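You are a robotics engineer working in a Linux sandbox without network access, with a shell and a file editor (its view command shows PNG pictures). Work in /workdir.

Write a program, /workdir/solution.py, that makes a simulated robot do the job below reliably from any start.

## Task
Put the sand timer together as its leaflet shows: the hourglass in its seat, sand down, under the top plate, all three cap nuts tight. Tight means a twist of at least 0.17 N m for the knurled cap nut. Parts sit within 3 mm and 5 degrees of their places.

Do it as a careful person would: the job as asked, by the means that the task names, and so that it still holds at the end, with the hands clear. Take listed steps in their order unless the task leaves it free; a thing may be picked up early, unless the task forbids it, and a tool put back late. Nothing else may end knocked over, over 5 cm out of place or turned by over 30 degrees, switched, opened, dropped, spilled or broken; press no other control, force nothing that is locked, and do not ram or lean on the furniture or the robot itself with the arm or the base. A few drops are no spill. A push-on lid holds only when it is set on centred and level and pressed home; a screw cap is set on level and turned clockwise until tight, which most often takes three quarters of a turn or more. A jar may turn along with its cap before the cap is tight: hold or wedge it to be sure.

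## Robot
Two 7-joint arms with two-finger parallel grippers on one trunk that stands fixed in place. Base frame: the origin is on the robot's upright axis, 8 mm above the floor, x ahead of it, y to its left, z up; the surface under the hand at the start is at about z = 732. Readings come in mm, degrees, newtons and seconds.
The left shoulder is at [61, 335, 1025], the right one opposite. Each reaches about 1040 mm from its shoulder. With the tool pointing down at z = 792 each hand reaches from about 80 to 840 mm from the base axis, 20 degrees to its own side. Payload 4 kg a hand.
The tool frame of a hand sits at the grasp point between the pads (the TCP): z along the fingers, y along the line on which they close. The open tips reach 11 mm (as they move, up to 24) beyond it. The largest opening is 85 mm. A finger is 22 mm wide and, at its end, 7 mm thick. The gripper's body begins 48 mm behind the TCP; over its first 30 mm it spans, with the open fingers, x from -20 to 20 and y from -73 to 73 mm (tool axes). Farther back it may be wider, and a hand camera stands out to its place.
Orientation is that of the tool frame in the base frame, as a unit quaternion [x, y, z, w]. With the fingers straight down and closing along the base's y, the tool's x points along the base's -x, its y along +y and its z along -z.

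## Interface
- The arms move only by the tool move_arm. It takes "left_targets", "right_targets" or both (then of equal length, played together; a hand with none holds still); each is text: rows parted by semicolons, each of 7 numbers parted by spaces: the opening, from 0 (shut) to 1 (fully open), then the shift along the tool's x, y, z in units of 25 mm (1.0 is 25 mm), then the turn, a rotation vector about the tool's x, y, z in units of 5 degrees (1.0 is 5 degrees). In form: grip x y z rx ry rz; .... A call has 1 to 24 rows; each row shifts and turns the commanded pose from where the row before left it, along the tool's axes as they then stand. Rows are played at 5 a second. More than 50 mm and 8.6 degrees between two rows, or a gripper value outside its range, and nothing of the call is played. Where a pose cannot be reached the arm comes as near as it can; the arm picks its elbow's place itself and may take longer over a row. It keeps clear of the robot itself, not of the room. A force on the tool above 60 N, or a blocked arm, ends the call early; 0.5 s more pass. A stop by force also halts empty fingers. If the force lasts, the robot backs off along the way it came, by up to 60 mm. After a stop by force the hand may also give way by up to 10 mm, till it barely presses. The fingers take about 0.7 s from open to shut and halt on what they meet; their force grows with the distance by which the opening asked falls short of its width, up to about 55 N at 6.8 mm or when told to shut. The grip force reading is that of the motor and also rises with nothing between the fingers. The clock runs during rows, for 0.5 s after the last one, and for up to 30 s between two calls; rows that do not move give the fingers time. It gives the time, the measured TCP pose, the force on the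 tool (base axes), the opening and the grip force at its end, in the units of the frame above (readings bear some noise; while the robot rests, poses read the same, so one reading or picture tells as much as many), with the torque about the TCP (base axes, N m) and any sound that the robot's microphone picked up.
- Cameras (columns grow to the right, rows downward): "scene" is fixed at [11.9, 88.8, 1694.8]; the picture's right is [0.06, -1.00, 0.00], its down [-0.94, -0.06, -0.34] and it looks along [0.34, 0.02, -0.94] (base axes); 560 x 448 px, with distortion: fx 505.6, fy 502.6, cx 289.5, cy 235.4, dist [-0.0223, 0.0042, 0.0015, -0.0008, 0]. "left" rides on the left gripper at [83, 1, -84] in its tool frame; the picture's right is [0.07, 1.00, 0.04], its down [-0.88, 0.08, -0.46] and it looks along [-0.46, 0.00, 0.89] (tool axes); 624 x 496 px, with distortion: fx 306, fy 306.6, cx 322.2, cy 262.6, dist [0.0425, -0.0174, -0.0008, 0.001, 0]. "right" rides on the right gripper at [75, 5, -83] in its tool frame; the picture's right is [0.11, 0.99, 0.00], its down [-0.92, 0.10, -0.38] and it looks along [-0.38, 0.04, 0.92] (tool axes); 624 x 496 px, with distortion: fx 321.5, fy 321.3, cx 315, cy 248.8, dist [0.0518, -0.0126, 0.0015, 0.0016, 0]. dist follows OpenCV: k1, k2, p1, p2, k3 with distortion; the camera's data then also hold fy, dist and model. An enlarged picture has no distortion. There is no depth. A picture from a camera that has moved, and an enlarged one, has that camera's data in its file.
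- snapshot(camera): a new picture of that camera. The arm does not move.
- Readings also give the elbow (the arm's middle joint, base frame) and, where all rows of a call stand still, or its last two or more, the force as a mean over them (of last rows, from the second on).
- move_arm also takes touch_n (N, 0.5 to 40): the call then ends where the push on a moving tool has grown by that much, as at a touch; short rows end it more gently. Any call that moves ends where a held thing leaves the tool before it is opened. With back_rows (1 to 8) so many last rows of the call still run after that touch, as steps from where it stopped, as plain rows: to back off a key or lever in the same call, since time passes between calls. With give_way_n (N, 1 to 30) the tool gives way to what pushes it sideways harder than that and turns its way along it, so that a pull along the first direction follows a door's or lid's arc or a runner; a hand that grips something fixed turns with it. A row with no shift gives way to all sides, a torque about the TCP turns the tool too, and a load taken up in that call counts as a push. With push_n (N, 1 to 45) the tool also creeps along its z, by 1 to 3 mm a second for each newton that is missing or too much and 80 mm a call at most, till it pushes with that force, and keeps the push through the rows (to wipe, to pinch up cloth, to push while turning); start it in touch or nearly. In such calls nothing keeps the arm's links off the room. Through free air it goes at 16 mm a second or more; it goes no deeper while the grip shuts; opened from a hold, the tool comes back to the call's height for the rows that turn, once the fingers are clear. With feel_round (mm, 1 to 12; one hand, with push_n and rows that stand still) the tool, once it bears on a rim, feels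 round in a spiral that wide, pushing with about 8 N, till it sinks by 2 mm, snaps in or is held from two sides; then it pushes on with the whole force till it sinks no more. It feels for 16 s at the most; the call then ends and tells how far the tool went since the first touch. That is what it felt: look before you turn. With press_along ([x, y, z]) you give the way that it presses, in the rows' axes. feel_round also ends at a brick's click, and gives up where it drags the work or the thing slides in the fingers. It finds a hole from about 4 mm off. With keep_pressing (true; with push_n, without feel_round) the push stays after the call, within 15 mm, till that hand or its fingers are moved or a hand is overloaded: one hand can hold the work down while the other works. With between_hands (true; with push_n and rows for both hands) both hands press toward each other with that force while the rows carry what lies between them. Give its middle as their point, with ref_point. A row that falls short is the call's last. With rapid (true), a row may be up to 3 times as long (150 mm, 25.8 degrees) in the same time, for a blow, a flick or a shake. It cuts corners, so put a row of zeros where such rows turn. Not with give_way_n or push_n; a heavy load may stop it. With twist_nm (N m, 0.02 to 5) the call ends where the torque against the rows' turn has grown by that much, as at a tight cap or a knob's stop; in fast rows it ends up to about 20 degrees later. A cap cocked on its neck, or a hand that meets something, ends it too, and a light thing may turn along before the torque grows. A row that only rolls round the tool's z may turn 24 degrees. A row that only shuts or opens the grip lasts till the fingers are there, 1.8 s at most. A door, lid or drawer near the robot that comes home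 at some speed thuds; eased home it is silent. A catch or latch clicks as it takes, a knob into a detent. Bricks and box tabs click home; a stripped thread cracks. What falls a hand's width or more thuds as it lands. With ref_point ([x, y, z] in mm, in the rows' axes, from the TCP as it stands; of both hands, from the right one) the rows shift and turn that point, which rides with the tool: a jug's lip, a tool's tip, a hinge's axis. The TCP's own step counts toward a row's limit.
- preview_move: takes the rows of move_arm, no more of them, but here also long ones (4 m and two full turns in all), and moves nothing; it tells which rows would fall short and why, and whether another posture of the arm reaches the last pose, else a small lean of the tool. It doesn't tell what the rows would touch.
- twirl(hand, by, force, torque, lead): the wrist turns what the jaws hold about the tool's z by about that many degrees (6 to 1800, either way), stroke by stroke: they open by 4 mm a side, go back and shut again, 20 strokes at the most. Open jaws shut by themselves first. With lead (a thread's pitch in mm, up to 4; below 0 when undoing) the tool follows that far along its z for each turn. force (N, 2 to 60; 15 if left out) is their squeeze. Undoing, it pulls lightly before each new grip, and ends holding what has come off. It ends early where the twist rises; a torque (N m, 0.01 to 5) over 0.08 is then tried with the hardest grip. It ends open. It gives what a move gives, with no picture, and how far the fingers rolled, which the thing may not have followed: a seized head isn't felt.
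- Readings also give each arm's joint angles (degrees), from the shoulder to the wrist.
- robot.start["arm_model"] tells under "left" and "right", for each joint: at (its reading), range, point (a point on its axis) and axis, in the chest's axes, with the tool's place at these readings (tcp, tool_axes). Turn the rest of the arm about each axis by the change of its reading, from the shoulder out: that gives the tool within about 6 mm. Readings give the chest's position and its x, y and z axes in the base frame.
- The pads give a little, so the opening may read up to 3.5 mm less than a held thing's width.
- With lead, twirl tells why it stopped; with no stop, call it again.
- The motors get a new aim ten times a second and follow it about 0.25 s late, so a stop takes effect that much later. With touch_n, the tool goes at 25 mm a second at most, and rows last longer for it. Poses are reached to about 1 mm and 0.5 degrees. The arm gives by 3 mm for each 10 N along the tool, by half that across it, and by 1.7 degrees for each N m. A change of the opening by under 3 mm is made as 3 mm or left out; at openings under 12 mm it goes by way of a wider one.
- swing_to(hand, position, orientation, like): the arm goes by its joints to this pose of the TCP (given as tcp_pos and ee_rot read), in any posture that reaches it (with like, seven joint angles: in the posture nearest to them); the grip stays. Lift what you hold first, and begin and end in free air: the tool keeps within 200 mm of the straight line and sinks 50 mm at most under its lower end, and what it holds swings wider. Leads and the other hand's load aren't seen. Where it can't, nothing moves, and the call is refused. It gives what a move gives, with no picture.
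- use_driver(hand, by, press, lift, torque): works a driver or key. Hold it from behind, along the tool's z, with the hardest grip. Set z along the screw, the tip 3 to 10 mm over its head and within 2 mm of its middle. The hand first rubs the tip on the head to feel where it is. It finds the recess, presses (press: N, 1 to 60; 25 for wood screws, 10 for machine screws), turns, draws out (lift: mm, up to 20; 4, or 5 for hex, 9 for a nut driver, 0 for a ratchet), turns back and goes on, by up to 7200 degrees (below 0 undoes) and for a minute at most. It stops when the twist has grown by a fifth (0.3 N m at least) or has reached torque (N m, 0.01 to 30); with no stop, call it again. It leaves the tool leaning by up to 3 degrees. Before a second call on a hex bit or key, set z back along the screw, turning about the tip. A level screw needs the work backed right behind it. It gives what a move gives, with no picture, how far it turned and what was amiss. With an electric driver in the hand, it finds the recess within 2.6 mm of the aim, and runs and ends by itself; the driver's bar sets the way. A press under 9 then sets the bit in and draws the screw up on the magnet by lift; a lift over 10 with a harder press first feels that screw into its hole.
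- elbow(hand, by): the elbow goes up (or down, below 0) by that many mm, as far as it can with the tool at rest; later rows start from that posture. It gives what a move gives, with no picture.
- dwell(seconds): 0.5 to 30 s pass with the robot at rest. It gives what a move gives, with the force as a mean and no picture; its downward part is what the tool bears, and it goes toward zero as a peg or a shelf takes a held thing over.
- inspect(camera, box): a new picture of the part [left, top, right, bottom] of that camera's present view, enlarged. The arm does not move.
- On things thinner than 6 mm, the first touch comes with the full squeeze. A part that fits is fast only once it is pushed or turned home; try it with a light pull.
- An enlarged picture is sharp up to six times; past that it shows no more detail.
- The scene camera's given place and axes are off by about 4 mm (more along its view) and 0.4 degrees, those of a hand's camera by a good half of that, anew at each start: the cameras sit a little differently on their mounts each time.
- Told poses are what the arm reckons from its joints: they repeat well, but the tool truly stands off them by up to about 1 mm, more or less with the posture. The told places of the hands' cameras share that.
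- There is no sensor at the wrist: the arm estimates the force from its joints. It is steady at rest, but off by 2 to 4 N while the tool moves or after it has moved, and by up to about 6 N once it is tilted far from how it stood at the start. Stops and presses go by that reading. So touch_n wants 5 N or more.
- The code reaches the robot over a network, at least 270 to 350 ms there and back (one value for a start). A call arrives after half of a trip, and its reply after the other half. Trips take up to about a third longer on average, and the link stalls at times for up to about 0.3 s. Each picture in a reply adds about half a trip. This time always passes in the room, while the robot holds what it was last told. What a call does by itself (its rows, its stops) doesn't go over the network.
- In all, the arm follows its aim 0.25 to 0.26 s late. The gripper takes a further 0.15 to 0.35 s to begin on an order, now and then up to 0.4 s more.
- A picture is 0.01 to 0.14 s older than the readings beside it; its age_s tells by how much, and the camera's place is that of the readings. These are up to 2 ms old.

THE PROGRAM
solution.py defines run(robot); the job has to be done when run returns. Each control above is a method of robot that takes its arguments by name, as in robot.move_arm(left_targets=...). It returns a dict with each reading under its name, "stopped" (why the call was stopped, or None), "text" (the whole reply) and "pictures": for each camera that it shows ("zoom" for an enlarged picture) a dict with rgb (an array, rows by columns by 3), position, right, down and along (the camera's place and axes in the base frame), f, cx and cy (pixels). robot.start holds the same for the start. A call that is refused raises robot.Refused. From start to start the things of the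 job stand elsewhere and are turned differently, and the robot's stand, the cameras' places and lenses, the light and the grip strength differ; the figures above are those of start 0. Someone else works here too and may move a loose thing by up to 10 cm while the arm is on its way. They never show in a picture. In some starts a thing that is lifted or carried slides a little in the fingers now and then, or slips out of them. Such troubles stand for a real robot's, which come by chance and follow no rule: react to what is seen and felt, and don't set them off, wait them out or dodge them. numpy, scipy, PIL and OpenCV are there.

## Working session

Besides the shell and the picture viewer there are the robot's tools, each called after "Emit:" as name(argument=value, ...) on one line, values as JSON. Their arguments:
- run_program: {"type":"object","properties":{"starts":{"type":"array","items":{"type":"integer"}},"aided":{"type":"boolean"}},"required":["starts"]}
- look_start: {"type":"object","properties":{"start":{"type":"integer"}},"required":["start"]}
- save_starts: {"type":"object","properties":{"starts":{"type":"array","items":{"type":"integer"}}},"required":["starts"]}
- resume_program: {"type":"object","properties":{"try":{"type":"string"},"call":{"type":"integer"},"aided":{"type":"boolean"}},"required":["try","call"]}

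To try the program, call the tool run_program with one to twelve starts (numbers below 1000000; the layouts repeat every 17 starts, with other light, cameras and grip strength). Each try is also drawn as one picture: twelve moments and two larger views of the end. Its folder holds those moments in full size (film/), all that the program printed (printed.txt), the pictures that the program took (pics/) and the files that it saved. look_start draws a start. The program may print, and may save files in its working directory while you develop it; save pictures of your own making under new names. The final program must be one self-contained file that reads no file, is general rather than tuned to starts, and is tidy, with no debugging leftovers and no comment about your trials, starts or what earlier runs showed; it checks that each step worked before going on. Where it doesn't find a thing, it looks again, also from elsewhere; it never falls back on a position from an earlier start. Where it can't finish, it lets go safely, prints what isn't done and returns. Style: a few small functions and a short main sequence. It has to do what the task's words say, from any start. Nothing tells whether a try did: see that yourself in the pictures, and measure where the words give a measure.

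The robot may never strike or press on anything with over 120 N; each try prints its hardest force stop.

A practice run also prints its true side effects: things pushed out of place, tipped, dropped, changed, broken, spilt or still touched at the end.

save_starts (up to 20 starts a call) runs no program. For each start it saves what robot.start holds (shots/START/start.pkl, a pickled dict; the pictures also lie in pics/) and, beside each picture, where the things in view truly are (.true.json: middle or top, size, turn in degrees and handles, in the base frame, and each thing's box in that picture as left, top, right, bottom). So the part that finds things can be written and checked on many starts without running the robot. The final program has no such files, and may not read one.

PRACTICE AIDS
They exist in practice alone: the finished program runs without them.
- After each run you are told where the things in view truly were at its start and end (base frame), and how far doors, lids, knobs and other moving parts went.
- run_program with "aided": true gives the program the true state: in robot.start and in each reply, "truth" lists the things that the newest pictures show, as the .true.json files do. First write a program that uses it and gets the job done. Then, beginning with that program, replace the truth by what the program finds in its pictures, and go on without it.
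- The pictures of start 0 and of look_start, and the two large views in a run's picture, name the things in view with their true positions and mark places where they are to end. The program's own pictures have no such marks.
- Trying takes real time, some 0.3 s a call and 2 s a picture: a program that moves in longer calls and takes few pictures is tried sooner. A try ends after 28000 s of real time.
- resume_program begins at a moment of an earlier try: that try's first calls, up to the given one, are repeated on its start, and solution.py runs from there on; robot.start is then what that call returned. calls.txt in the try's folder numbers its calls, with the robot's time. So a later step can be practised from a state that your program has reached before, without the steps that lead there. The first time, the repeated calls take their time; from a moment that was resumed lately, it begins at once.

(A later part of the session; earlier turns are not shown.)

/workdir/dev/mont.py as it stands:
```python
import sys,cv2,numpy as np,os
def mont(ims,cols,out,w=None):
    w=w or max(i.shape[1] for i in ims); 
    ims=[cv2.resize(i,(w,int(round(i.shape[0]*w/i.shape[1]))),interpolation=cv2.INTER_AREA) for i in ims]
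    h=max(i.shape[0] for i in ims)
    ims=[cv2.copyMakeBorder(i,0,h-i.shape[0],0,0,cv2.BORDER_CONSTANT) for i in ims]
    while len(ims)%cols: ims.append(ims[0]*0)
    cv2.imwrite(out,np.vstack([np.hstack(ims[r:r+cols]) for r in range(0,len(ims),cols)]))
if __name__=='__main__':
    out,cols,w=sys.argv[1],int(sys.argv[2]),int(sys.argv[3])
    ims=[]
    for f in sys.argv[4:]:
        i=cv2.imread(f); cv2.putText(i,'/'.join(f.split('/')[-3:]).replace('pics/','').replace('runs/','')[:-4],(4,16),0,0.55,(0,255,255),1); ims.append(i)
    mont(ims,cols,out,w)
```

```bash
cd /workdir; cat dev/p6*.py dev/p7*.py; cat dev/dbg.py dev/flip.py dev/lg.sh dev/build.sh
```

```text
# ---------------------------------------------------------------- handling

LEANS = (0, 15, -15, 30, 45)
QUARTER_TURN = {60: -30, -30: 60}   # taken at one lean and set down at the other, a part comes to lie on its next face


def examine(bench, part):
    """Look at a loose part from straight above and see on which face it lies."""
    arm = bench.worker if apart(part.middle, bench.worker.shoulder) < 740 else bench.helper
    heading, distance = arm.outward(part.middle), np.clip(apart(part.middle, arm.shoulder) - 60, 280, 640)
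    make_way(bench, arm)
    arm.opening = FULL_OPEN
    travel(bench, arm, at_height(hand_pose(arm.shoulder + distance * toward(heading), heading), bench.table))
    view, place = arm.close_up(part.at(part.kind.surface)), (*part.middle[:2], bench.table)
    others = [other for other in bench.parts if other is not part]
    trials = [resting(part.kind, part.scale, place, turned) for turned in (part.pose, np.eye(4), *lying(30))]
    scores = [fit(trial, [view], [trial, *others], level_slack(trial, 4), 6) for trial in trials]
    if max(scores) < 0.7:
        raise Trouble(f"the {part.kind.name} is not where it was expected")
    part.local = next(trial.pose for trial, score in zip(trials, scores) if score > max(scores) - 0.03)
    if part.kind.bore and part.upright == (1 if bore_contrast(part, view) > (0.3 if part.kind is NUT else 0.07) else -1):
        part.local = resting(part.kind, part.scale, (*part.middle[:2], bench.table), part.pose @ rigid(turn=(180, 0, 0))).pose


def grasp_pose(bench, part, point, heading, lean):
    """The fingertips go as deep as they can while their corners stay above `point` and clear of the table."""
    def corner(angle):
        return 5 * np.cos(angle) + 11 * abs(np.sin(angle))

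    axis = part.pose[:3, 2]
    slant = np.arccos(np.clip(-axis @ hand_pose(point, heading, lean)[:3, 2], 0, 1))
    pads = part.at(point) + axis * corner(slant)
    pads[2] = max(pads[2], bench.table + 2.5 + corner(np.radians(lean)))
    return backed(hand_pose(pads, heading, lean), TIP - 5)


def grasps(part):
    """Ways to take a part as (rank, point, heading, lean). For a tipped part, those that turn it up come first."""
    if not part.upright:
        grips = [(part.kind.grasps[0], bearing(part.pose[:3, 2]) + turn) for turn in (0, 180)]
    elif part.kind.three_fold:
        grips = [(point, bearing(part.place - part.at(point))) for point in part.kind.grasps]
    else:
        grips = [(part.kind.grasps[0], heading) for heading in range(0, 360, 15)]
    for point, heading in grips:
        turning = () if part.upright == 1 else (-30 if toward(heading) @ part.pose[:3, 2] > 0.5 else 60,)
        yield from ((rank, point, heading, lean) for rank, lean in enumerate(turning + LEANS))


def plan_grasp(bench, part):
    """An arm and a pose for taking a part: the worker from straight above, wherever that is clear."""
    points, options = bench.obstacles(but=part), []
    for rank, *grasp in grasps(part):
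        way = bench.approach(grasp_pose(bench, part, *grasp))
        arms = [arm for arm in bench.arms if all(arm.likes(pose, 145) for pose in way)]
        room = clearance(way, part.kind.width * part.scale + 18, points) if arms else 0
        options += [((-min(room, 9), rank, arm is bench.helper, abs(arm.twist(way[-1])) / 40 - min(room, 30)), arm, way)
                    for arm in arms if room > 2]
    for _, arm, way in sorted(options, key=lambda option: option[0]):
        make_way(bench, arm)
        if arm.reaches(*way):
            return arm, way[-1]
    raise Trouble(f"there is no clear way to the {part.kind.name}")


def check_width(arm, kind, scale):
    if abs(arm.width - kind.width * scale) > 2.5:
        raise Trouble(f"the {arm.side} hand has no proper hold of the {kind.name}")


def check_hold(bench, arm, part):
    """See how the part lies in the fingers."""
    check_width(arm, part.kind, part.scale)
    slack = {HOURGLASS: (2, 1, 0.5, 1, 3, 0), PLATE: (2, 1, 0.5, 0.5, 1, 1), NUT: (2, 1, 0, 0, 0, 0)}
    locate(bench, arm, part, slack[part.kind], reach=4)


def pick(bench, arm, part, pose):
    """Take a part, looking at it once more from close by, and lift it a little."""
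    turn = (heading_of(pose) + 180 - part.yaw) * part.upright
    part.local = part.pose @ rigid(turn=UP * (turn - wrap(turn, 120) * part.kind.three_fold))
    grip = inv(part.pose) @ pose
    arm.opening = part.kind.width * part.scale + 18
    travel(bench, arm, bench.approach(pose)[0])
    arm.creep(*bench.approach(pose)[1:3])
    locate(bench, arm, part)
    arm.creep(*[backed(part.pose @ grip, gap) for gap in (20, 6, 0)])
    arm.jaws(0)
    check_width(arm, part.kind, part.scale)
    part.hand_to(arm)
    arm.grasp_lean = round(lean_of(pose))
    arm.move(raised(arm.aim, 8), backed(raised(arm.aim, 8), 42), step=10)
    check_width(arm, part.kind, part.scale)


def let_go(bench, arm):
    """Open a little and leave along the fingers."""
    arm.jaws(min(arm.width + 11, FULL_OPEN))
    depth = bench.table + CRUISE - arm.pose[2, 3]
    arm.move(backed(arm.aim, np.clip(depth, 0, 90)), step=8)


def set_down(bench, arm):
    """Put a held part on bare table in the worker's reach; a part taken for it gets its quarter turn."""
    part, lean = bench.load(arm), arm.grasp_lean
    laid = resting(part.kind, part.scale, 0, (hand_pose(UP, 0, QUARTER_TURN.get(lean, lean)) @ part.local).round())
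    turns = (0, 60, -60) if laid.upright == 1 and abs(lean) < 30 else (70, -70, 40, -40)
    goal = free_spot(bench, arm, laid.pose @ inv(part.local), part.middle, turns)
    travel(bench, arm, goal)
    arm.creep(raised(goal, 20))
    arm.feel(38)
    part.local, part.carrier = goal @ part.local, None
    let_go(bench, arm)


def fetch(bench, part):
    """Get a part upright into the worker's upright hand, first moving it nearer or turning it up if need be."""
    for _ in range(6):
        examine(bench, part)
        arm, pose = plan_grasp(bench, part)
        pick(bench, arm, part, pose)
        if arm is bench.worker and part.upright == 1 and abs(lean_of(pose)) < 1:
            return
        set_down(bench, arm)
    raise Trouble(f"the {part.kind.name} could not be taken upright")


# ---------------------------------------------------------------- the steps

def mount(bench, part, seat):
    """Lower the held part to `seat` on the frame, feeling round for the place where it sinks."""
    arm, frame = bench.worker, bench.frame
    sink = part.kind.sink * part.scale

    def hand(x=0.0, y=0.0, z=0.0):
        return frame.pose @ seat @ rigid((x, y, sink + z)) @ inv(part.local)

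    def look():
        arm.move(at_height(arm.aim, hand(z=24)[2, 3]), hand(x=55 * (part.kind is PLATE), z=24), step=10)
        locate(bench, arm, frame)
        check_hold(bench, arm, part)

    def sunk(x, y):
        arm.creep(*[hand(x, y, z) for z in (17, 11)])
        arm.feel(sink + 21)
        return hand()[2, 3] - arm.pose[2, 3]

    locate(bench, arm, frame)
    if part.kind is not PLATE:
        look()
        part.local = part.local @ rigid(UP * sunk(0, 4.3 * part.scale))
    for x, y in ((0, 0), (1.3, 0), (-1.3, 0), (0, 1.3), (0, -1.3), (2.6, 0), (-2.6, 0)):
        look()
        if sunk(x, y) > max(0.6 * sink, sink - 4):
            break
    else:
        raise Trouble(f"the {part.kind.name} does not go into its place")
    part.carrier, part.local = frame, seat
    let_go(bench, arm)


def install(bench, part, put):
    """Fetch a part, put it on the frame, see that it sits right and, if it is a nut, tighten it."""
    arm, frame = bench.worker, bench.frame
    if part.carrier is frame:
        make_way(bench, arm)
        travel(bench, arm, hand_pose(frame.place, arm.outward(frame.place)))
    else:
        fetch(bench, part)
        put(bench, part)
    seat = part.local
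    locate(bench, arm, frame)
    locate(bench, arm, part)
    shift, turn = between(seat, part.local)
    if norm(shift) > 2.5 or norm(turn) > 3:
        part.local = seat
        raise Trouble(f"the {part.kind.name} does not sit right")
    if part.kind is not PLATE:
        part.local = seat
    if part.kind is NUT:
        tighten(bench, part)
    bench.finished.append(part)


def handiest(bench, part, seats):
    """Of seats that differ only by a turn, the one that leaves the wrist least twisted."""
    return min(seats, key=lambda seat: abs(bench.worker.twist(bench.frame.pose @ seat @ inv(part.local))))


def put_hourglass(bench, glass):
    arm, frame = bench.worker, bench.frame
    side = bearing(glass.place - frame.place)
    seat = handiest(bench, glass, [rigid(UP * SEAT * frame.scale, UP * (side + turn - frame.yaw)) for turn in (75, -75)])
    lookout = rigid(min(apart(glass.place, frame.place), 190) * toward(side) + UP * 40)
    arm.move(lookout @ frame.pose @ seat @ inv(glass.local), step=12)
    locate(bench, arm, frame)
    check_hold(bench, arm, glass)
    travel(bench, arm, frame.pose @ seat @ inv(glass.local))
    mount(bench, glass, seat)


def put_plate(bench, plate):
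    frame = bench.frame
    seat = handiest(bench, plate, [rigid(UP * SHOULDER * frame.scale, UP * turn) for turn in POST_ANGLES])
    travel(bench, bench.worker, frame.pose @ seat @ rigid((55, 0, 0)) @ inv(plate.local))
    mount(bench, plate, seat)


def put_nut(bench, nut):
    frame = bench.frame
    free = [post for post in POSTS if all(apart(frame.at(post), part.place) > 20 for part in bench.finished)]
    post = min(free, key=lambda post: apart(frame.at(post), nut.place))
    place = frame.scale * (post + UP * (STUD_TIP - NUT.sink))
    seat = handiest(bench, nut, [rigid(place, UP * (bearing(post) + turn)) for turn in range(-90, 91, 15)])
    travel(bench, bench.worker, frame.pose @ seat @ inv(nut.local))
    mount(bench, nut, seat)


def plan_hold(bench, nut):
    """The helper's way to another post than this nut's, clear of all that the worker sweeps."""
    arm, frame, options = bench.helper, bench.frame, []
    sweep = (*nut.place[:2], frame.at(UP * PLATE_TOP)[2]) + rings(lathe((3, 30), (44, 52), (70, 72), (104, 106), (150, 106)), 36)
    posts = frame.at(POSTS + UP * WAIST)
    for post in posts[apart(posts, nut.place) > 20]:
        points = bench.obstacles()
        points = np.vstack([points[(apart(points, post) > 6) | (abs(points[:, 2] - post[2]) > 50)], sweep])
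        for lean, turn in itertools.product((65, 80), range(-90, 91, 10)):
            pose = backed(hand_pose(post, bearing(frame.place - post) + turn, lean), 13)
            way = bench.approach(pose)
            room = clearance(way[1:], 26, points)
            if room > 2 and all(arm.likes(each) for each in way):
                options.append((min(room, 12) - abs(turn) / 20 - lean / 5, way))
    for _, way in sorted(options, key=lambda option: -option[0]):
        if arm.reaches(*way):
            return way
    raise Trouble("no post is within the other hand's reach")


def tighten(bench, nut):
    """The helper holds the frame by a post while the worker turns the nut down until it is tight."""
    arm, helper, frame = bench.worker, bench.helper, bench.frame

    def on_nut():
        return backed(hand_pose(nut.at(NUT.grasps[0]), arm.outward(nut.place)), TIP)

    def gap_under_nut():
        arm.opening = NUT.width * nut.scale + 12
        arm.move(raised(arm.aim, 30), raised(on_nut(), 30), step=10)
        locate(bench, arm, frame)
        locate(bench, arm, nut, (0.2, 0.2, 3, 0, 0, 0), reach=3)
        return nut.local[2, 3] - PLATE_TOP * nut.scale

    travel(bench, arm, on_nut())
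    locate(bench, arm, frame)
    helper.opening = 26
    way = plan_hold(bench, nut)
    helper.move(way[0])
    locate(bench, arm, frame)
    helper.creep(*way[1:])
    helper.jaws(0)
    check_width(helper, FRAME, frame.scale)
    arm.creep(raised(on_nut(), 30))
    locate(bench, arm, frame)
    for _ in range(8):
        arm.creep(*[raised(on_nut(), gap) for gap in (18, 6, 0)])
        tight = arm.screw(900)
        gap = gap_under_nut()
        if tight:
            break
    let_go(bench, helper)
    park(bench, helper)
    if not tight or gap > 2:
        raise Trouble("the nut does not come down tight on the plate")


def make_safe(bench):
    """Put down what is held and let go of everything else."""
    for arm in (bench.worker, bench.helper):
        part = bench.load(arm)
        if part and arm.width > 8:
            set_down(bench, arm)
        else:
            if part:
                part.hand_to(None)
            let_go(bench, arm)


def withdraw(bench):
    make_safe(bench)
    for arm in (bench.helper, bench.worker):
        park(bench, arm)


def attempt(bench, step, *arguments):
    """Do a step; after trouble, look at the whole table anew and try again."""
    for retry in range(8):
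        try:
            if retry and step is not withdraw:
                withdraw(bench)
                survey(bench)
            step(bench, *arguments)
            return True
        except (Trouble, bench.robot.Refused) as trouble:
            print(f"Trouble: {trouble}.")
    return False


def run(robot):
    bench = Bench(robot)
    steps = [("find the parts", survey), ("measure the frame", measure),
             ("seat the hourglass", install, bench.hourglass, put_hourglass),
             ("put the top plate on", install, bench.plate, put_plate)]
    steps += [(f"fit and tighten nut {number}", install, nut, put_nut) for number, nut in enumerate(bench.nuts, 1)]
    while steps and attempt(bench, *steps[0][1:]):
        steps.pop(0)
    attempt(bench, withdraw)
    print("Not done: " + ", ".join(step[0] for step in steps) + "." if steps else "The sand timer is assembled.")


# ======== debugging wrapper (development only)
import pickle, time, traceback
_run = run
def log(*a):
    with open('log.txt', 'a') as f: f.write(' '.join(map(str, a)) + '\n')
_fit = fit
def fit(part, views, scene, slack, reach, *a, **k):
    b = part.local; q = _fit(part, views, scene, slack, reach, *a, **k); d = between(b, part.local)
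    if traceback.extract_stack()[-2].name == '<listcomp>' or traceback.extract_stack()[-2].name == 'examine': EX.append('%.2f' % q); return q
    if len(views) > 1 and q < 0.6: return q
    log('   FIT', part.kind.name, 'held' if isinstance(part.carrier, Arm) else '', len(views), 'q%.2f' % q, 'd', d[0], d[1], 'at', part.local[:3, 3], '%.1f' % part.yaw, 's%.3f' % part.scale)
    return q
EX = []
_examine, _bore = examine, bore_contrast
def bore_contrast(*a):
    c = _bore(*a); EX.append('bore %.3f' % c); return c
def examine(bench, part):
    EX.clear()
    try: _examine(bench, part)
    finally: log('   EXAM', part.kind.name, 'up', part.upright, part.middle, 'axis', part.pose[:3, 2], *EX)
_cal = calibrate
def calibrate(frame, views, *a, **k):
    q = _cal(frame, views, *a, **k); log('   CAL q%.2f' % q, frame.place, '%.1f s%.3f' % (frame.yaw, frame.scale), *between(np.eye(4), views[-1].arm.camera_error)); return q
_creep, _feel = Arm.creep, Arm.feel
def creep(self, *poses):
    for p in poses:
        _creep(self, p); self.last = p; log('   ERR', *between(p, self.pose))
def feel(self, depth):
    _feel(self, depth); log('   FEEL', *between(self.last, self.pose))
Arm.creep, Arm.feel = creep, feel
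_print = print
def print(*a): log('PRINT', *a); _print(*a)
class Spy:
    def __init__(s, robot):
        s.r = robot; s.start = robot.start; s.Refused = robot.Refused; s.rec = [('start', {}, s.slim(robot.start))]
    def slim(s, r):
        r = dict(r); r['pictures'] = {c: {k: (v if k != 'rgb' else int(np.asarray(v).sum())) for k, v in p.items()} for c, p in r.get('pictures', {}).items()}
        return r
    def __getattr__(s, name):
        def call(**kw):
            who = [f.name for f in traceback.extract_stack()[:-1]]
            who = '>'.join(w for w in dict.fromkeys(who[len(who) - who[::-1].index('run'):]) if not w.startswith('<') and w not in ('attempt', 'move', 'install', 'fetch'))
            try: r = getattr(s.r, name)(**kw)
            except s.Refused as e:
                s.rec.append((name, kw, str(e))); log(len(s.rec) - 1, who, name, 'REFUSED', e); raise
            s.rec.append((name, kw, s.slim(r)))
            side = kw.get('hand') or ('left' if 'left_targets' in kw else 'right')
            extra = [l[:150].replace("the force on the tool changed by as much as was asked; the commanded pose now lies on the row's line, as far along as", 'TOUCH') for l in r['text'].split('\n') if not l.startswith(('left_', 'right_', 'chest', 't:', 'right joints', 'left joints'))]
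            if 't' in r:
                g = lambda k: r[side + '_' + k]
                R = Rotation.from_quat(g('ee_rot')).as_matrix()
                log(len(s.rec) - 1, who, side[0], 't%.0f' % r['t'], g('tcp_pos'), 'h%.1f l%.1f' % (wrap(heading_of(R)), np.degrees(np.arctan2(R[2, 0], -R[2, 2]))), 'F', g('wrist_force'), 'w', g('gripper_width'), g('grip_force'), 'q7', g('joint angles')[6], 'ez', g('elbow')[2], *extra)
            else: log(len(s.rec) - 1, who, name, *(extra if name == 'preview_move' else []))
            return r
        return call
def run(robot):
    np.set_printoptions(precision=2, suppress=True, linewidth=200)
    spy = Spy(robot); t = time.time()
    try: _run(spy)
    finally:
        log('real', time.time() - t, 'cpu', time.process_time())
        pickle.dump(spy.rec, open('rec.pkl', 'wb'))

# ==== experiment: make the program believe that a part is upside down, so that it tips it; then let it recover
def tip(bench, part):
    part.local = resting(part.kind, part.scale, (*part.middle[:2], bench.table), part.pose @ rigid(turn=(180, 0, 0))).pose
    for _ in range(3):
        was = part.upright
        arm, pose = plan_grasp(bench, part); pick(bench, arm, part, pose); set_down(bench, arm)
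        if part.upright != was: break
    part.local = resting(part.kind, part.scale, (*part.middle[:2], bench.table), part.pose @ rigid(turn=(180, 0, 0))).pose
def tip_glass(bench, part):
    arm = bench.worker
    pick(bench, arm, part, grasp_pose(bench, part, part.kind.grasps[0], arm.outward(part.place) - arm.sign * 70, -30)); set_down(bench, arm)
_locate = locate
def _run(robot):
    global locate
    bench = Bench(robot); survey(bench); measure(bench)
    for part, count in ((bench.plate, 2), (bench.hourglass, 1), (bench.nuts[0], 2)):
        try:
            for _ in range(count):
                examine(bench, part)
                if part.kind is HOURGLASS: fetch(bench, part); set_down(bench, bench.worker)
                if part.kind is NUT: locate = lambda *a, **k: None
                (tip_glass if part.kind is HOURGLASS else tip)(bench, part); locate = _locate
                keep = part.local; log('TIPPED', part.kind.name, part.middle, part.pose[:3, 2])
                try:
                    survey(bench)
                except Trouble as e: print('SURVEY', e)
                if part.kind is NUT: part = min(bench.nuts, key=lambda n: apart(n.place, keep[:3, 3]))
                log('SURVEYED', part.kind.name, part.middle, part.pose[:3, 2])
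                if apart(part.place, keep[:3, 3]) > 25: part.local = keep
            fetch(bench, part); set_down(bench, bench.worker); survey(bench)
        except (Trouble, robot.Refused) as e:
            locate = _locate; print('TROUBLE', e); attempt(bench, withdraw); attempt(bench, survey)
#!/bin/bash
grep -v "inspect$\|snapshot$" /workdir/runs/$1/log.txt | sed 's/  */ /g; s/\[ /[/g; s/ \]/]/g'
#!/bin/bash
cd /workdir && cat dev/p[0-9]*.py "$@" > solution.py && python3 -c "import ast;ast.parse(open('solution.py').read())" && wc -l solution.py
```

```bash
cd /workdir; ls runs; dev/lg.sh 019_start3 | grep "EXAM\|TIPPED\|SURV\|PRINT\|short" | cut -c1-260 | head -70
```

```text
002_start10
003_start6
005_start3
006_start3
007_start3
008_start3
009_start3
010_start3
011_start3
012_start3
013_start0
014_start18
014_start19
014_start21
014_start22
014_start24
014_start25
014_start26
014_start28
014_start30
014_start31
014_start32
014_start33
015_start0
015_start1
015_start3
016_start3
016_start34
016_start35
016_start47
016_start49
017_start3
017_start34
017_start35
018_start1
018_start3
019_start1
019_start3
 EXAM top plate up 1 [498.94 136.14 746.69] axis [0. 0. 1.] 1.00 0.15 0.15 0.12 0.16 0.15 0.15 0.16 0.16 0.13 0.15 0.16 0.12 0.20 bore 0.020
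TIPPED top plate [350. 140. 771.09] [-0.62 0.78 -0.]
SURVEYED top plate [350.05 140.64 771.09] [-0.62 0.78 0.]
 EXAM top plate up 0 [350.25 140.64 771.09] axis [-0.62 0.78 0.] 1.00 0.09 0.16 0.02 0.03 1.00 1.00 1.00 0.93 0.02 0.03 1.00 1.00 1.00 bore 0.034
TIPPED top plate [530. -220. 746.69] [-0. -0. -1.]
SURVEYED top plate [535.82 -228.98 746.69] [0. 0. 1.]
 EXAM top plate up -1 [535. -228.82 746.69] axis [0. -0. -1.] 1.00 0.09 0.09 0.15 0.01 0.17 0.03 0.17 0.09 0.16 0.02 0.17 0.02 0.17 bore 0.297
 EXAM top plate up -1 [369.71 120.7 746.69] axis [-0. -0. -1.] 1.00 0.08 0.02 0.16 0.02 0.18 0.03 0.15 0.02 0.17 0.01 0.16 0.03 0.16 bore 0.233
178 _run>plan_grasp>reaches preview_move right hand would fall short: row 10, 11, 12, 13, 14, 15, 16 (row 10: the arm would meet the robot's body; short by 11.0 mm and 8.0 degrees; no clear p
 EXAM top plate up 0 [391.23 160.4 771.09] axis [0.14 0.99 0.] 0.95 0.13 0.02 0.03 0.95 0.94 0.94 0.01 0.02 0.05 0.95 0.95 0.95 0.03 bore 0.056
 EXAM top plate up 1 [409.64 142.73 746.69] axis [0. 0. 1.] 1.00 0.16 0.12 0.04 0.14 0.13 0.15 0.02 0.13 0.04 0.15 0.13 0.15 0.02 bore 0.021
 EXAM hourglass up 1 [448.13 -194.1 805.32] axis [0. 0. 1.] 1.00 1.00 0.00 0.00 0.00 0.00 0.01 0.08 0.17 0.17 0.09 0.07 0.04 0.00
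 EXAM hourglass up 1 [448.05 -194.06 805.32] axis [0. 0. 1.] 1.00 1.00 0.00 0.00 0.00 0.00 0.02 0.10 0.18 0.18 0.10 0.05 0.05 0.00
PRINT TROUBLE the right hand met something on its way
PRINT Trouble: the right hand met something on its way.
PRINT Trouble: the right hand met something on its way.
PRINT Trouble: the right hand met something on its way.
PRINT Trouble: the right hand met something on its way.
PRINT Trouble: the right hand met something on its way.
PRINT Trouble: the right hand met something on its way.
PRINT Trouble: the right hand met something on its way.
PRINT Trouble: the right hand met something on its way.
 EXAM cap nut up 1 [362.14 -51.49 748.59] axis [0. 0. 1.] 1.00 1.00 0.45 0.40 0.48 0.43 0.40 0.39 0.40 0.48 0.50 0.49 0.43 0.40 bore 0.100
TIPPED cap nut [470. -200. 751.04] [0.62 -0.79 -0.]
SURVEYED cap nut [480.93 -215.3 748.59] [0. 0. 1.]
 EXAM cap nut up 0 [470. -200. 751.04] axis [0.62 -0.79 -0.] 0.00 0.00 0.00 0.00 0.02 0.00 0.00 0.00 0.00 0.02 0.03 0.01 0.01 0.00
PRINT TROUBLE the cap nut is not where it was expected
```

```bash
cd /workdir; dev/lg.sh 019_start1 | grep "EXAM\|TIPPED\|SURV\|PRINT\|short" | cut -c1-260 | head -50; cat dev/t8.py dev/off.py dev/ed.py
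```

```text
 EXAM top plate up 1 [399.45 51.36 738.06] axis [0. 0. 1.] 1.00 0.26 0.11 0.05 0.17 0.15 0.13 0.03 0.12 0.04 0.17 0.15 0.13 0.02 bore 0.025
64 _run>tip>set_down>free_spot>reaches preview_move left hand would fall short: row 12, 13, 14, 15, 16, 17, 18, 19, 20 (row 12: joint 1 at its end (1 is at the shoulder); short by 4.0 mm and 6.0 degrees
TIPPED top plate [350. 180. 761.57] [0.74 0.67 0.]
SURVEYED top plate [347.64 181.06 761.57] [0.74 0.67 0.]
 EXAM top plate up 0 [347.76 180.2 761.57] axis [0.74 0.67 0.] 0.93 0.13 0.92 0.92 0.92 0.03 0.03 0.03 0.90 0.92 0.93 0.12 0.04 0.03 bore 0.046
TIPPED top plate [450. 120. 738.06] [0. -0. -1.]
SURVEYED top plate [450.08 120.84 738.06] [0. 0. 1.]
 EXAM top plate up -1 [449.38 119.99 738.06] axis [0. -0. -1.] 1.00 0.17 0.19 0.17 0.15 0.09 0.15 0.15 0.16 0.13 0.16 0.12 0.14 0.09 bore 0.280
 EXAM top plate up 0 [490.18 -219.6 761.57] axis [-0.58 0.82 0.] 1.00 0.02 0.04 0.04 0.03 1.00 1.00 1.00 0.04 0.03 0.03 1.00 1.00 1.00 bore 0.040
 EXAM top plate up 1 [488.51 -219.28 738.06] axis [-0. -0. 1.] 1.00 0.26 0.16 0.02 0.13 0.03 0.16 0.06 0.15 0.02 0.15 0.03 0.15 0.04 bore 0.022
 EXAM hourglass up 1 [627.47 -74.92 794.55] axis [0. 0. 1.] 1.00 1.00 0.00 0.00 0.00 0.00 0.00 0.04 0.15 0.13 0.11 0.07 0.00 0.00
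 EXAM hourglass up 1 [627.51 -74.82 794.55] axis [0. 0. 1.] 1.00 1.00 0.00 0.00 0.00 0.00 0.00 0.02 0.16 0.19 0.11 0.06 0.00 0.00
PRINT TROUBLE the right hand met something on its way
PRINT Trouble: the right hand met something on its way.
PRINT Trouble: the right hand met something on its way.
PRINT Trouble: the right hand met something on its way.
PRINT Trouble: the right hand met something on its way.
PRINT Trouble: the right hand met something on its way.
PRINT Trouble: the right hand met something on its way.
PRINT Trouble: the right hand met something on its way.
PRINT Trouble: the right hand met something on its way.
PRINT Trouble: a hourglass was not found.
PRINT Trouble: the right hand met something on its way.
PRINT Trouble: the right hand met something on its way.
PRINT Trouble: the right hand met something on its way.
PRINT Trouble: the right hand met something on its way.
PRINT Trouble: the right hand met something on its way.
PRINT Trouble: the right hand met something on its way.
PRINT Trouble: the right hand met something on its way.
 EXAM cap nut up 1 [397.15 -202.9 739.89] axis [0. 0. 1.] 0.00 0.00 0.00 0.00 0.00 0.00 0.00 0.00 0.00 0.00 0.00 0.00 0.00 0.08
PRINT TROUBLE the cap nut is not where it was expected
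PRINT Trouble: a hourglass was not found.
PRINT Trouble: a hourglass was not found.
PRINT Trouble: a hourglass was not found.
PRINT Trouble: a hourglass was not found.
PRINT Trouble: a hourglass was not found.
PRINT Trouble: a hourglass was not found.
PRINT Trouble: a hourglass was not found.
PRINT Trouble: a hourglass was not found.
from off import *
run=sys.argv[1]; calls=[int(c) for c in sys.argv[3:]]; w=int(sys.argv[2])
arms,V=load(run)
ims=[]
for c in calls:
    v=min([v for v in V if v.call>=c],key=lambda v:v.call); im=bgr(v); cv2.putText(im,str(v.call),(5,40),0,1.3,(255,255,0),2); ims.append(cv2.resize(im,(w,int(w*496/624)),interpolation=cv2.INTER_AREA))
n=1248//w
while len(ims)%n: ims.append(ims[0]*0)
cv2.imwrite('/tmp/a.png',np.vstack([np.hstack(ims[i:i+n]) for i in range(0,len(ims),n)]))
print([v.call for v in V if v.kind=='inspect'][-12:])
import pickle,glob,os,sys,cv2,numpy as np,json
sys.path.insert(0,'/workdir/dev')
from mont import mont
from truth import truth
def build(parts=None):
    files=sorted(glob.glob('/workdir/dev/p[0-9]*.py'))
    src=''.join(open(f).read() for f in files)
    open('/workdir/dev/S.py','w').write(src)
build()
import S
np.set_printoptions(precision=2, suppress=True, linewidth=200)
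class Fake: pass
def load(run):
    """returns arms, list of (call index, name, View)"""
    run='/workdir/runs/'+run
    rec=pickle.load(open(run+'/rec.pkl','rb'))
    ims={}
    for f in sorted(glob.glob(run+'/pics/*.png')):
        if 'scene' in f: continue
        im=cv2.imread(f)[:,:,::-1].copy(); ims[int(im.sum())]=(im,f)
    def fill(r):
        for c,p in list(r['pictures'].items()):
            if c!='scene': p['rgb'],p['file']=ims.get(p['rgb'],(np.zeros((496,624,3),np.uint8),None))
    fill(rec[0][2]); rb=Fake(); rb.start=rec[0][2]
    arms={s:S.Arm(rb,s) for s in ('left','right')}; out=[]
    for i,(n,kw,r) in enumerate(rec[1:],1):
        if isinstance(r,str): continue
        if 't' in r:
            for a in arms.values(): a.reading=r
        if n in('snapshot','inspect'):
            fill(r); p=r['pictures'].get('zoom') or r['pictures'][kw['camera']]
            v=S.View(p,arms[kw['camera']]); v.call=i; v.kind=n; v.file=p['file']; out.append(v)
    return arms,out
RUNS=['013_start0']+['014_start%d'%s for s in (18,19,21,22,24,25,26,28,30,31,32,33)]
def start_of(run): return int(run.split('start')[1])
def bgr(v): return np.ascontiguousarray(np.clip(v.rgb,0,255).astype(np.uint8)[:,:,::-1])
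def gt(r):
    s=start_of(r)%17; T={}
    for t in truth(s)+truth(s+17): T[(t['name'],tuple(np.round(np.array(t['centre'][:2])/8)))]=t
    out={'nut':[], 'leaflet':[]}
    for t in T.values():
        n=t['name']; c=np.array(t['centre'],float); z=t['foot_top_z'] if 'foot_top_z' in t else [0,0]; c[2]=z[0]
        if 'timer frame' in n: out['frame']=(c,t['yaw']+90,(z[1]-z[0])/158.5)
        elif n=='hourglass': out['hourglass']=(c,0)
        elif 'top plate' in n: out['plate']=(c-8*S.toward(t['yaw']+90),t['yaw']+90)
        elif 'cap nut' in n: out['nut'].append(c)
        elif 'leaflet' in n: out['leaflet'].append((c,t['yaw'],t['size']))
    return out
def draw(v,parts,scene=None,reach=1.2):
    im=bgr(v); cov=v.cover(scene or parts)
    for p in parts:
        pts,n,e,f,tol=S.match_edges(p,v,cov,reach); px=v.project(p.at(pts)); err=((px-e)*n).sum(1)/tol
        for a,b,ff,er in zip(px,e,f,err):
            cv2.circle(im,tuple(np.round(a).astype(int)),1,(0,255,0) if ff and abs(er)<2.5 else (0,0,255) if not ff else (255,0,255),-1)
    return im
def sub(f,*pairs):
    f='/workdir/dev/'+f; s=open(f).read()
    for a,b in pairs:
        assert a in s,(f,a)
        s=s.replace(a,b)
    open(f,'w').write(s)
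def block(f,start,end,new):
    f='/workdir/dev/'+f; s=open(f).read(); a=s.index(start); b=s.index(end,a+1) if end else len(s)
    open(f,'w').write(s[:a]+new+s[b:])
```

```bash
cd /workdir; dev/lg.sh 019_start3 | awk '/EXAM hourglass/{c++} c>=2' | grep -v ERR | cut -c1-230 | head -75
```

```text
 EXAM hourglass up 1 [448.05 -194.06 805.32] axis [0. 0. 1.] 1.00 1.00 0.00 0.00 0.00 0.00 0.02 0.10 0.18 0.18 0.10 0.05 0.05 0.00
282 _run>plan_grasp>reaches preview_move every row is in reach
283 _run>pick>travel r t662 [449.2, -193.7, 984.6] h15.1 l-0.3 F [1.5, 0.9, 0.5] w 44.4 0.0 q7 -19.8 ez 1414.0
284 _run>pick>creep r t664 [447.5, -194.2, 964.0] h15.1 l0.3 F [-0.7, -0.2, 0.9] w 44.4 0.1 q7 -20.6 ez 1412.1
285 _run>pick>creep r t667 [448.2, -193.7, 923.1] h14.7 l0.3 F [0.9, 3.2, 0.9] w 44.4 0.1 q7 -24.6 ez 1400.9
 FIT hourglass 1 q1.00 d [-0.27 0.15 0.] [0. 0. 1.15] at [448.35 -194.14 740.4] -163.8 s0.999
287 _run>pick>creep r t670 [448.5, -194.5, 903.7] h16.2 l-0.3 F [0.5, 0.2, 1.0] w 44.4 0.1 q7 -24.5 ez 1394.1
288 _run>pick>creep r t671 [448.3, -193.8, 888.9] h16.2 l-0.3 F [0.9, 1.4, -0.2] w 44.4 0.1 q7 -25.6 ez 1390.1
289 _run>pick>creep r t672 [448.1, -194.0, 882.9] h16.1 l0.2 F [1.5, 1.5, 1.8] w 44.4 0.1 q7 -25.4 ez 1389.2
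290 _run>pick>jaws r t675 [448.2, -194.0, 883.3] h16.1 l0.2 F [1.5, 1.5, 1.7] w 26.4 44.4 q7 -25.4 ez 1389.2
291 _run>pick r t676 [447.5, -194.9, 933.5] h16.2 l0.3 F [-0.1, 0.5, -0.4] w 26.4 43.9 q7 -21.6 ez 1404.2
292 _run>set_down>free_spot>reaches preview_move every row is in reach
293 _run>set_down>travel r t680 [550.6, -199.5, 933.2] h15.3 l0.1 F [0.3, 1.5, -1.1] w 26.4 44.2 q7 -18.1 ez 1360.0
294 _run>set_down>creep r t682 [549.7, -200.3, 903.4] h15.3 l0.2 F [1.3, 2.0, -0.7] w 26.4 43.8 q7 -19.1 ez 1353.1
295 _run>set_down>feel r t686 [549.7, -200.5, 883.3] h15.3 l0.2 F [-1.0, 1.8, 0.6] w 26.4 43.8 q7 -19.8 ez 1347.1 stopped in row 16 (right hand): TOUCH 
 FEEL [-0.39 0.77 19.99] [-0.11 -0.02 0.1]
296 _run>set_down>let_go>jaws r t688 [549.8, -200.5, 883.3] h15.3 l0.2 F [-1.0, 1.9, 0.5] w 37.2 0.0 q7 -19.8 ez 1347.1
297 _run>set_down>let_go r t691 [549.9, -201.2, 973.9] h15.3 l0.2 F [-0.6, 0.9, 1.0] w 37.2 0.1 q7 -15.8 ez 1372.0
298 _run>tip_glass>pick>travel r t694 [553.9, -145.3, 985.9] h85.5 l-29.8 F [0.9, 1.2, 1.5] w 43.9 0.0 q7 37.1 ez 1294.0
299 _run>tip_glass>pick>creep r t697 [554.3, -151.4, 954.9] h85.6 l-29.7 F [2.2, 2.4, -0.2] w 43.9 0.0 q7 34.5 ez 1287.1
300 _run>tip_glass>pick>creep r t699 [551.4, -170.5, 919.5] h85.5 l-30.3 F [2.6, 3.0, 1.3] w 43.9 0.1 q7 31.8 ez 1284.0
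 FIT hourglass 1 q0.98 d [0.9 -0.19 0.] [0. -0. 0.07] at [549.74 -200.88 740.4] -94.5 s0.999
302 _run>tip_glass>pick>creep r t702 [551.9, -182.0, 903.3] h85.5 l-29.8 F [2.2, 2.7, 0.5] w 43.9 0.1 q7 31.4 ez 1282.0
303 _run>tip_glass>pick>creep r t703 [550.4, -188.3, 890.4] h85.5 l-29.8 F [2.2, 1.8, 1.2] w 43.9 0.0 q7 30.5 ez 1279.9
304 _run>tip_glass>pick>creep r t705 [550.5, -191.9, 885.8] h85.5 l-30.5 F [2.4, 2.0, 0.1] w 43.9 0.0 q7 30.4 ez 1277.9
305 _run>tip_glass>pick>jaws r t707 [550.7, -191.8, 886.3] h85.5 l-30.5 F [2.8, 2.4, 0.3] w 25.6 43.4 q7 30.4 ez 1277.9
306 _run>tip_glass>pick r t709 [552.7, -170.3, 929.7] h85.6 l-30.5 F [1.3, 1.7, -0.2] w 25.6 44.3 q7 32.9 ez 1285.1
307 _run>tip_glass>set_down>free_spot>reaches preview_move every row is in reach
308 _run>tip_glass>set_down>travel r t714 [547.2, -260.7, 929.5] h88.0 l60.0 F [-1.2, 0.4, -0.3] w 25.6 43.8 q7 80.1 ez 1119.0
309 _run>tip_glass>set_down>creep r t720 [547.7, -263.6, 820.2] h87.7 l59.0 F [-0.3, 1.1, 2.0] w 25.6 44.5 q7 86.2 ez 1056.0 stopped in row 24 (right hand): TOUCH 
PRINT TROUBLE the right hand met something on its way
310 _run>withdraw>make_safe>set_down>free_spot>reaches preview_move every row is in reach
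311 _run>withdraw>make_safe>set_down>travel r t723 [546.3, -261.4, 928.1] h88.2 l60.0 F [-1.2, -0.9, 0.2] w 25.6 44.1 q7 81.3 ez 1122.9
312 _run>withdraw>make_safe>set_down>creep r t729 [545.8, -263.5, 819.9] h87.4 l58.7 F [-0.8, 0.9, 2.2] w 25.6 43.6 q7 86.1 ez 1058.9 stopped in row 24 (right hand): TOUCH 
PRINT Trouble: the right hand met something on its way.
313 _run>withdraw>make_safe>set_down>free_spot>reaches preview_move every row is in reach
314 _run>withdraw>make_safe>set_down>travel r t732 [547.1, -262.9, 927.8] h88.0 l60.5 F [-1.3, 2.4, -0.3] w 25.6 43.5 q7 81.7 ez 1120.0
315 _run>withdraw>make_safe>set_down>creep r t738 [547.9, -263.2, 819.8] h87.6 l58.7 F [0.1, 0.7, 2.1] w 25.6 43.6 q7 86.5 ez 1057.8 stopped in row 24 (right hand): TOUCH 
PRINT Trouble: the right hand met something on its way.
316 _run>withdraw>make_safe>set_down>free_spot>reaches preview_move every row is in reach
317 _run>withdraw>make_safe>set_down>travel r t741 [546.8, -262.3, 928.7] h88.1 l60.4 F [-1.1, -0.8, 0.8] w 25.6 43.9 q7 81.7 ez 1121.9
318 _run>withdraw>make_safe>set_down>creep r t746 [546.4, -261.8, 820.1] h87.7 l59.0 F [0.2, 0.7, 2.0] w 25.6 43.9 q7 86.5 ez 1058.2 stopped in row 24 (right hand): TOUCH 
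PRINT Trouble: the right hand met something on its way.
319 _run>withdraw>make_safe>set_down>free_spot>reaches preview_move every row is in reach
320 _run>withdraw>make_safe>set_down>travel r t750 [546.5, -262.5, 928.7] h87.8 l60.1 F [-3.1, -1.8, 0.8] w 25.6 43.7 q7 81.4 ez 1125.1
321 _run>withdraw>make_safe>set_down>creep r t755 [547.1, -262.7, 819.9] h87.4 l58.8 F [-0.1, 0.2, 2.2] w 25.6 44.3 q7 86.6 ez 1059.9 stopped in row 24 (right hand): TOUCH 
PRINT Trouble: the right hand met something on its way.
322 _run>withdraw>make_safe>set_down>free_spot>reaches preview_move every row is in reach
323 _run>withdraw>make_safe>set_down>travel r t758 [547.2, -262.7, 928.6] h88.3 l60.4 F [-2.0, 1.6, -1.6] w 25.6 43.9 q7 82.0 ez 1121.9
324 _run>withdraw>make_safe>set_down>creep r t764 [547.4, -262.0, 820.4] h87.7 l59.2 F [-0.8, 0.1, 2.1] w 25.6 43.6 q7 87.0 ez 1058.9 stopped in row 24 (right hand): TOUCH 
PRINT Trouble: the right hand met something on its way.
325 _run>withdraw>make_safe>set_down>free_spot>reaches preview_move every row is in reach
326 _run>withdraw>make_safe>set_down>travel r t767 [546.4, -262.7, 929.0] h88.2 l60.0 F [-1.4, 1.0, 1.3] w 25.6 43.9 q7 81.8 ez 1127.0
327 _run>withdraw>make_safe>set_down>creep r t773 [546.2, -262.5, 818.1] h87.4 l57.7 F [-1.6, 0.2, 2.4] w 25.6 44.0 q7 86.1 ez 1066.0 stopped in row 24 (right hand): TOUCH 
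PRINT Trouble: the right hand met something on its way.
328 _run>withdraw>make_safe>set_down>free_spot>reaches preview_move every row is in reach
329 _run>withdraw>make_safe>set_down>travel r t776 [547.0, -261.7, 929.3] h87.6 l59.6 F [-1.4, -0.4, 0.4] w 25.6 43.5 q7 81.6 ez 1129.1
330 _run>withdraw>make_safe>set_down>creep r t782 [546.6, -264.6, 820.1] h87.8 l58.9 F [0.9, 2.5, 2.5] w 25.6 43.8 q7 87.1 ez 1059.9 stopped in row 24 (right hand): TOUCH 
PRINT Trouble: the right hand met something on its way.
331 _run>withdraw>make_safe>set_down>free_spot>reaches preview_move every row is in reach
332 _run>withdraw>make_safe>set_down>travel r t785 [547.5, -262.5, 929.6] h88.3 l60.1 F [1.0, 1.9, 0.7] w 25.6 44.4 q7 82.0 ez 1126.1
333 _run>withdraw>make_safe>set_down>creep r t791 [547.5, -263.0, 820.3] h87.6 l59.1 F [-0.3, 0.9, 4.2] w 25.6 43.5 q7 87.5 ez 1061.1 stopped in row 24 (right hand): TOUCH 
PRINT Trouble: the right hand met something on its way.
334 _run>survey>make_way>park r t793 [547.3, -265.4, 985.2] h87.5 l59.7 F [0.3, -0.1, -0.1] w 25.6 43.7 q7 79.3 ez 1164.9
335 _run>survey>make_way>park>reaches preview_move every row is in reach
336 _run>survey>make_way>park r t798 [380.4, -524.3, 1077.1] h-59.9 l-1.0 F [0.8, 3.1, -0.9] w 25.6 44.2 q7 -41.5 ez 1431.1
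337 _run>survey>make_way>park>swing r t802 [380.2, -520.0, 1080.1] h-59.8 l0.0 F [0.2, 1.6, -0.6] w 25.6 43.5 q7 -28.1 ez 1441.0
338 _run>survey>travel l t804 [359.4, 320.1, 1075.1] h89.7 l0.0 F [1.5, 1.3, -0.8] w 85.2 0.0 q7 -91.2 ez 1445.1
340 _run>survey>travel l t807 [338.5, 120.2, 1074.9] h74.9 l0.0 F [1.0, 0.7, -1.1] w 85.2 0.0 q7 -115.0 ez 1443.0
342 _run>survey>travel l t810 [559.4, 118.8, 1074.3] h75.0 l-0.2 F [1.1, 0.6, 0.7] w 85.2 0.0 q7 -104.9 ez 1373.0
344 _run>survey>travel l t813 [580.3, 318.0, 1074.6] h89.7 l-0.2 F [1.3, 0.3, -0.5] w 85.2 0.1 q7 -96.4 ez 1387.8
346 _run>survey>make_way>park l t816 [580.0, 319.3, 1074.2] h89.7 l-0.2 F [0.8, -0.7, -0.5] w 85.2 0.0 q7 -96.3 ez 1389.2
347 _run>survey>make_way>park>reaches preview_move every row is in reach
348 _run>survey>make_way>park l t819 [380.4, 519.7, 1080.8] h60.1 l-0.3 F [1.0, -0.2, -1.0] w 85.2 0.0 q7 -31.4 ez 1440.0
349 _run>survey>make_way>park>swing l t821 [380.3, 519.8, 1079.6] h60.1 l-0.2 F [1.8, 0.5, -0.5] w 85.2 0.0 q7 -28.5 ez 1441.0
```

```bash
cd /workdir; ls runs/019_start3 runs/019_start3/film; ls runs/019_start3/pics | wc -l; dev/lg.sh 019_start3 | awk '/EXAM cap nut/{c++} c>=1' | grep -v ERR | cut -c1-230 | head -45
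```

```text
runs/019_start3:
calls.txt
film
film.png
log.txt
pics
printed.txt
rec.pkl
solution.py

runs/019_start3/film:
00_0s.png
01_40s.png
02_77s.png
03_123s.png
04_175s.png
05_250s.png
06_349s.png
07_484s.png
08_673s.png
09_791s.png
10_927s.png
11_1057s.png
184
 EXAM cap nut up 1 [362.14 -51.49 748.59] axis [0. 0. 1.] 1.00 1.00 0.45 0.40 0.48 0.43 0.40 0.39 0.40 0.48 0.50 0.49 0.43 0.40 bore 0.100
388 _run>tip>plan_grasp>reaches preview_move every row is in reach
389 _run>tip>pick>travel r t918 [387.1, -141.9, 985.9] h105.1 l60.1 F [-0.5, -1.1, 1.1] w 38.9 0.1 q7 114.1 ez 1314.9
390 _run>tip>pick>creep r t924 [386.4, -139.6, 865.6] h105.2 l60.0 F [-0.4, 0.7, 0.6] w 38.9 0.0 q7 121.7 ez 1228.0
391 _run>tip>pick>creep r t927 [385.2, -134.2, 802.5] h105.2 l60.0 F [-2.0, -0.8, 1.0] w 38.9 0.2 q7 126.3 ez 1175.0
392 _run>tip>pick>creep r t930 [375.2, -100.4, 785.1] h105.1 l60.1 F [-1.5, -1.4, 0.7] w 38.9 0.1 q7 126.3 ez 1151.1
393 _run>tip>pick>creep r t932 [370.3, -83.5, 773.9] h104.6 l60.0 F [-1.6, 0.3, -0.1] w 38.9 0.0 q7 126.5 ez 1135.0
394 _run>tip>pick>creep r t934 [368.7, -72.1, 767.0] h105.1 l59.9 F [-0.2, 0.7, 2.2] w 38.9 0.0 q7 126.0 ez 1127.0
395 _run>tip>pick>creep r t935 [365.5, -66.6, 764.6] h105.2 l60.0 F [-1.6, -0.4, -0.4] w 38.9 0.1 q7 126.4 ez 1120.9
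396 _run>tip>pick>jaws r t937 [365.6, -66.8, 764.6] h105.0 l59.9 F [-1.7, -0.5, -0.3] w 20.8 43.9 q7 126.4 ez 1120.9
397 _run>tip>pick r t939 [375.7, -102.7, 793.3] h105.0 l59.9 F [-1.1, 0.0, -0.6] w 20.8 43.7 q7 124.9 ez 1157.2
398 _run>tip>set_down>free_spot>reaches preview_move every row is in reach
399 _run>tip>set_down>travel r t946 [421.9, -149.5, 984.3] h37.1 l21.0 F [1.0, 2.5, 1.4] w 20.8 43.7 q7 14.1 ez 1443.1
400 _run>tip>set_down>travel r t949 [482.9, -211.6, 983.4] h-51.7 l-30.2 F [-1.4, 1.1, -0.4] w 20.8 44.1 q7 -49.6 ez 1375.2
401 _run>tip>set_down>creep r t955 [480.2, -213.1, 864.1] h-51.6 l-30.0 F [-0.6, -0.5, 0.1] w 20.8 44.0 q7 -43.9 ez 1336.0
402 _run>tip>set_down>creep r t959 [477.8, -212.1, 785.3] h-51.6 l-30.0 F [-0.4, -0.1, -1.3] w 20.8 43.7 q7 -40.2 ez 1296.1
403 _run>tip>set_down>feel r t960 [478.0, -212.0, 783.0] h-51.7 l-29.8 F [-0.8, -0.7, -0.7] w 20.8 44.4 q7 -40.1 ez 1295.0 stopped in row 4 (right hand): TOUCH t
 FEEL [0.44 1.77 4.04] [0.03 0.3 0.05]
404 _run>tip>set_down>let_go>jaws r t962 [478.1, -211.9, 783.2] h-51.5 l-29.9 F [-1.0, 2.6, 0.6] w 31.6 0.0 q7 -40.0 ez 1294.8
405 _run>tip>set_down>let_go r t965 [506.1, -247.8, 861.0] h-51.6 l-30.2 F [-1.2, -0.3, 0.3] w 31.6 0.0 q7 -41.3 ez 1321.0
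TIPPED cap nut [470. -200. 751.04] [0.62 -0.79 -0.]
406 _run>survey>make_way>park r t968 [506.9, -248.8, 983.9] h-51.6 l-30.2 F [-0.7, -1.2, 0.4] w 31.6 0.0 q7 -46.7 ez 1360.9
407 _run>survey>make_way>park>reaches preview_move every row is in reach
408 _run>survey>make_way>park r t971 [380.7, -523.5, 1077.6] h-59.8 l-0.4 F [0.1, 1.0, 0.6] w 31.6 0.1 q7 -27.3 ez 1439.9
409 _run>survey>make_way>park>swing r t972 [380.0, -519.8, 1079.7] h-59.7 l-0.2 F [1.0, 0.6, -0.3] w 31.6 0.0 q7 -28.0 ez 1441.1
410 _run>survey>travel l t974 [358.9, 319.4, 1074.9] h89.5 l-0.2 F [1.0, 1.0, -0.9] w 85.2 0.1 q7 -90.9 ez 1445.1
412 _run>survey>travel l t977 [338.0, 119.6, 1075.2] h74.9 l-0.1 F [0.7, 1.9, -1.1] w 85.2 0.1 q7 -115.6 ez 1443.1
414 _run>survey>travel l t980 [559.1, 118.5, 1075.1] h74.9 l0.0 F [0.6, 0.1, -1.5] w 85.2 0.0 q7 -106.0 ez 1372.0
416 _run>survey>travel l t983 [579.0, 318.7, 1075.9] h89.5 l-0.3 F [1.0, 0.3, -1.3] w 85.2 0.1 q7 -97.3 ez 1389.1
418 _run>survey>make_way>park l t984 [579.3, 318.5, 1075.4] h89.5 l-0.1 F [1.2, -0.1, -1.1] w 85.2 0.0 q7 -97.3 ez 1389.0
419 _run>survey>make_way>park>reaches preview_move every row is in reach
420 _run>survey>make_way>park l t988 [379.9, 520.2, 1080.1] h60.1 l0.1 F [1.2, -0.3, -1.0] w 85.2 0.1 q7 -32.3 ez 1440.1
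421 _run>survey>make_way>park>swing l t990 [380.4, 519.9, 1079.8] h60.0 l0.1 F [0.3, 0.5, -0.1] w 85.2 0.0 q7 -28.3 ez 1441.0
422 _run>survey>travel r t993 [360.9, -320.2, 1075.5] h-89.9 l0.2 F [0.3, 0.1, -1.2] w 85.2 0.0 q7 -91.5 ez 1445.9
424 _run>survey>travel r t996 [340.3, -119.6, 1075.2] h-74.9 l0.1 F [1.4, 0.5, 0.3] w 85.2 0.1 q7 -115.4 ez 1443.0
426 _run>survey>travel r t1000 [559.6, -119.6, 1075.8] h-75.0 l-0.1 F [1.2, 1.0, -0.4] w 85.2 0.0 q7 -104.5 ez 1372.9
428 _run>survey>travel r t1002 [580.7, -319.8, 1075.7] h-89.8 l-0.2 F [0.4, 1.8, 0.1] w 85.2 0.1 q7 -96.0 ez 1389.0
 FIT frame 8 q0.98 d [-0.68 0.94 0.] [0. 0. 3.19] at [474.31 -15.94 740.4] 111.2 s0.999
 FIT hourglass 8 q0.70 d [-0.1 -4.14 0.] [0. 0. -0.04] at [442.4 -474.14 740.4] -0.0 s0.999
 FIT hourglass 8 q0.90 d [0. -2.66 -2.97] [-2.16 -0. -0.] at [442.21 -492.94 762.37] -88.0 s0.999
 FIT top plate 8 q1.00 d [0.26 0.31 0.] [0. 0. 0.57] at [407.11 160.12 740.4] 114.6 s0.999
 FIT cap nut 8 q1.00 d [0.11 -0.39 0.] [0. 0. 0.21] at [345.11 -150.39 740.4] 0.2 s0.999
 FIT cap nut 8 q1.00 d [0.15 1.01 0.] [0. 0. 0.69] at [330.15 21.01 740.4] 0.7 s0.999
 FIT cap nut 8 q1.00 d [-1.57 -0.3 0.] [0. 0. 0.12] at [480.93 -215.3 740.4] 0.1 s0.999
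SURVEYED cap nut [480.93 -215.3 748.59] [0. 0. 1.]
```

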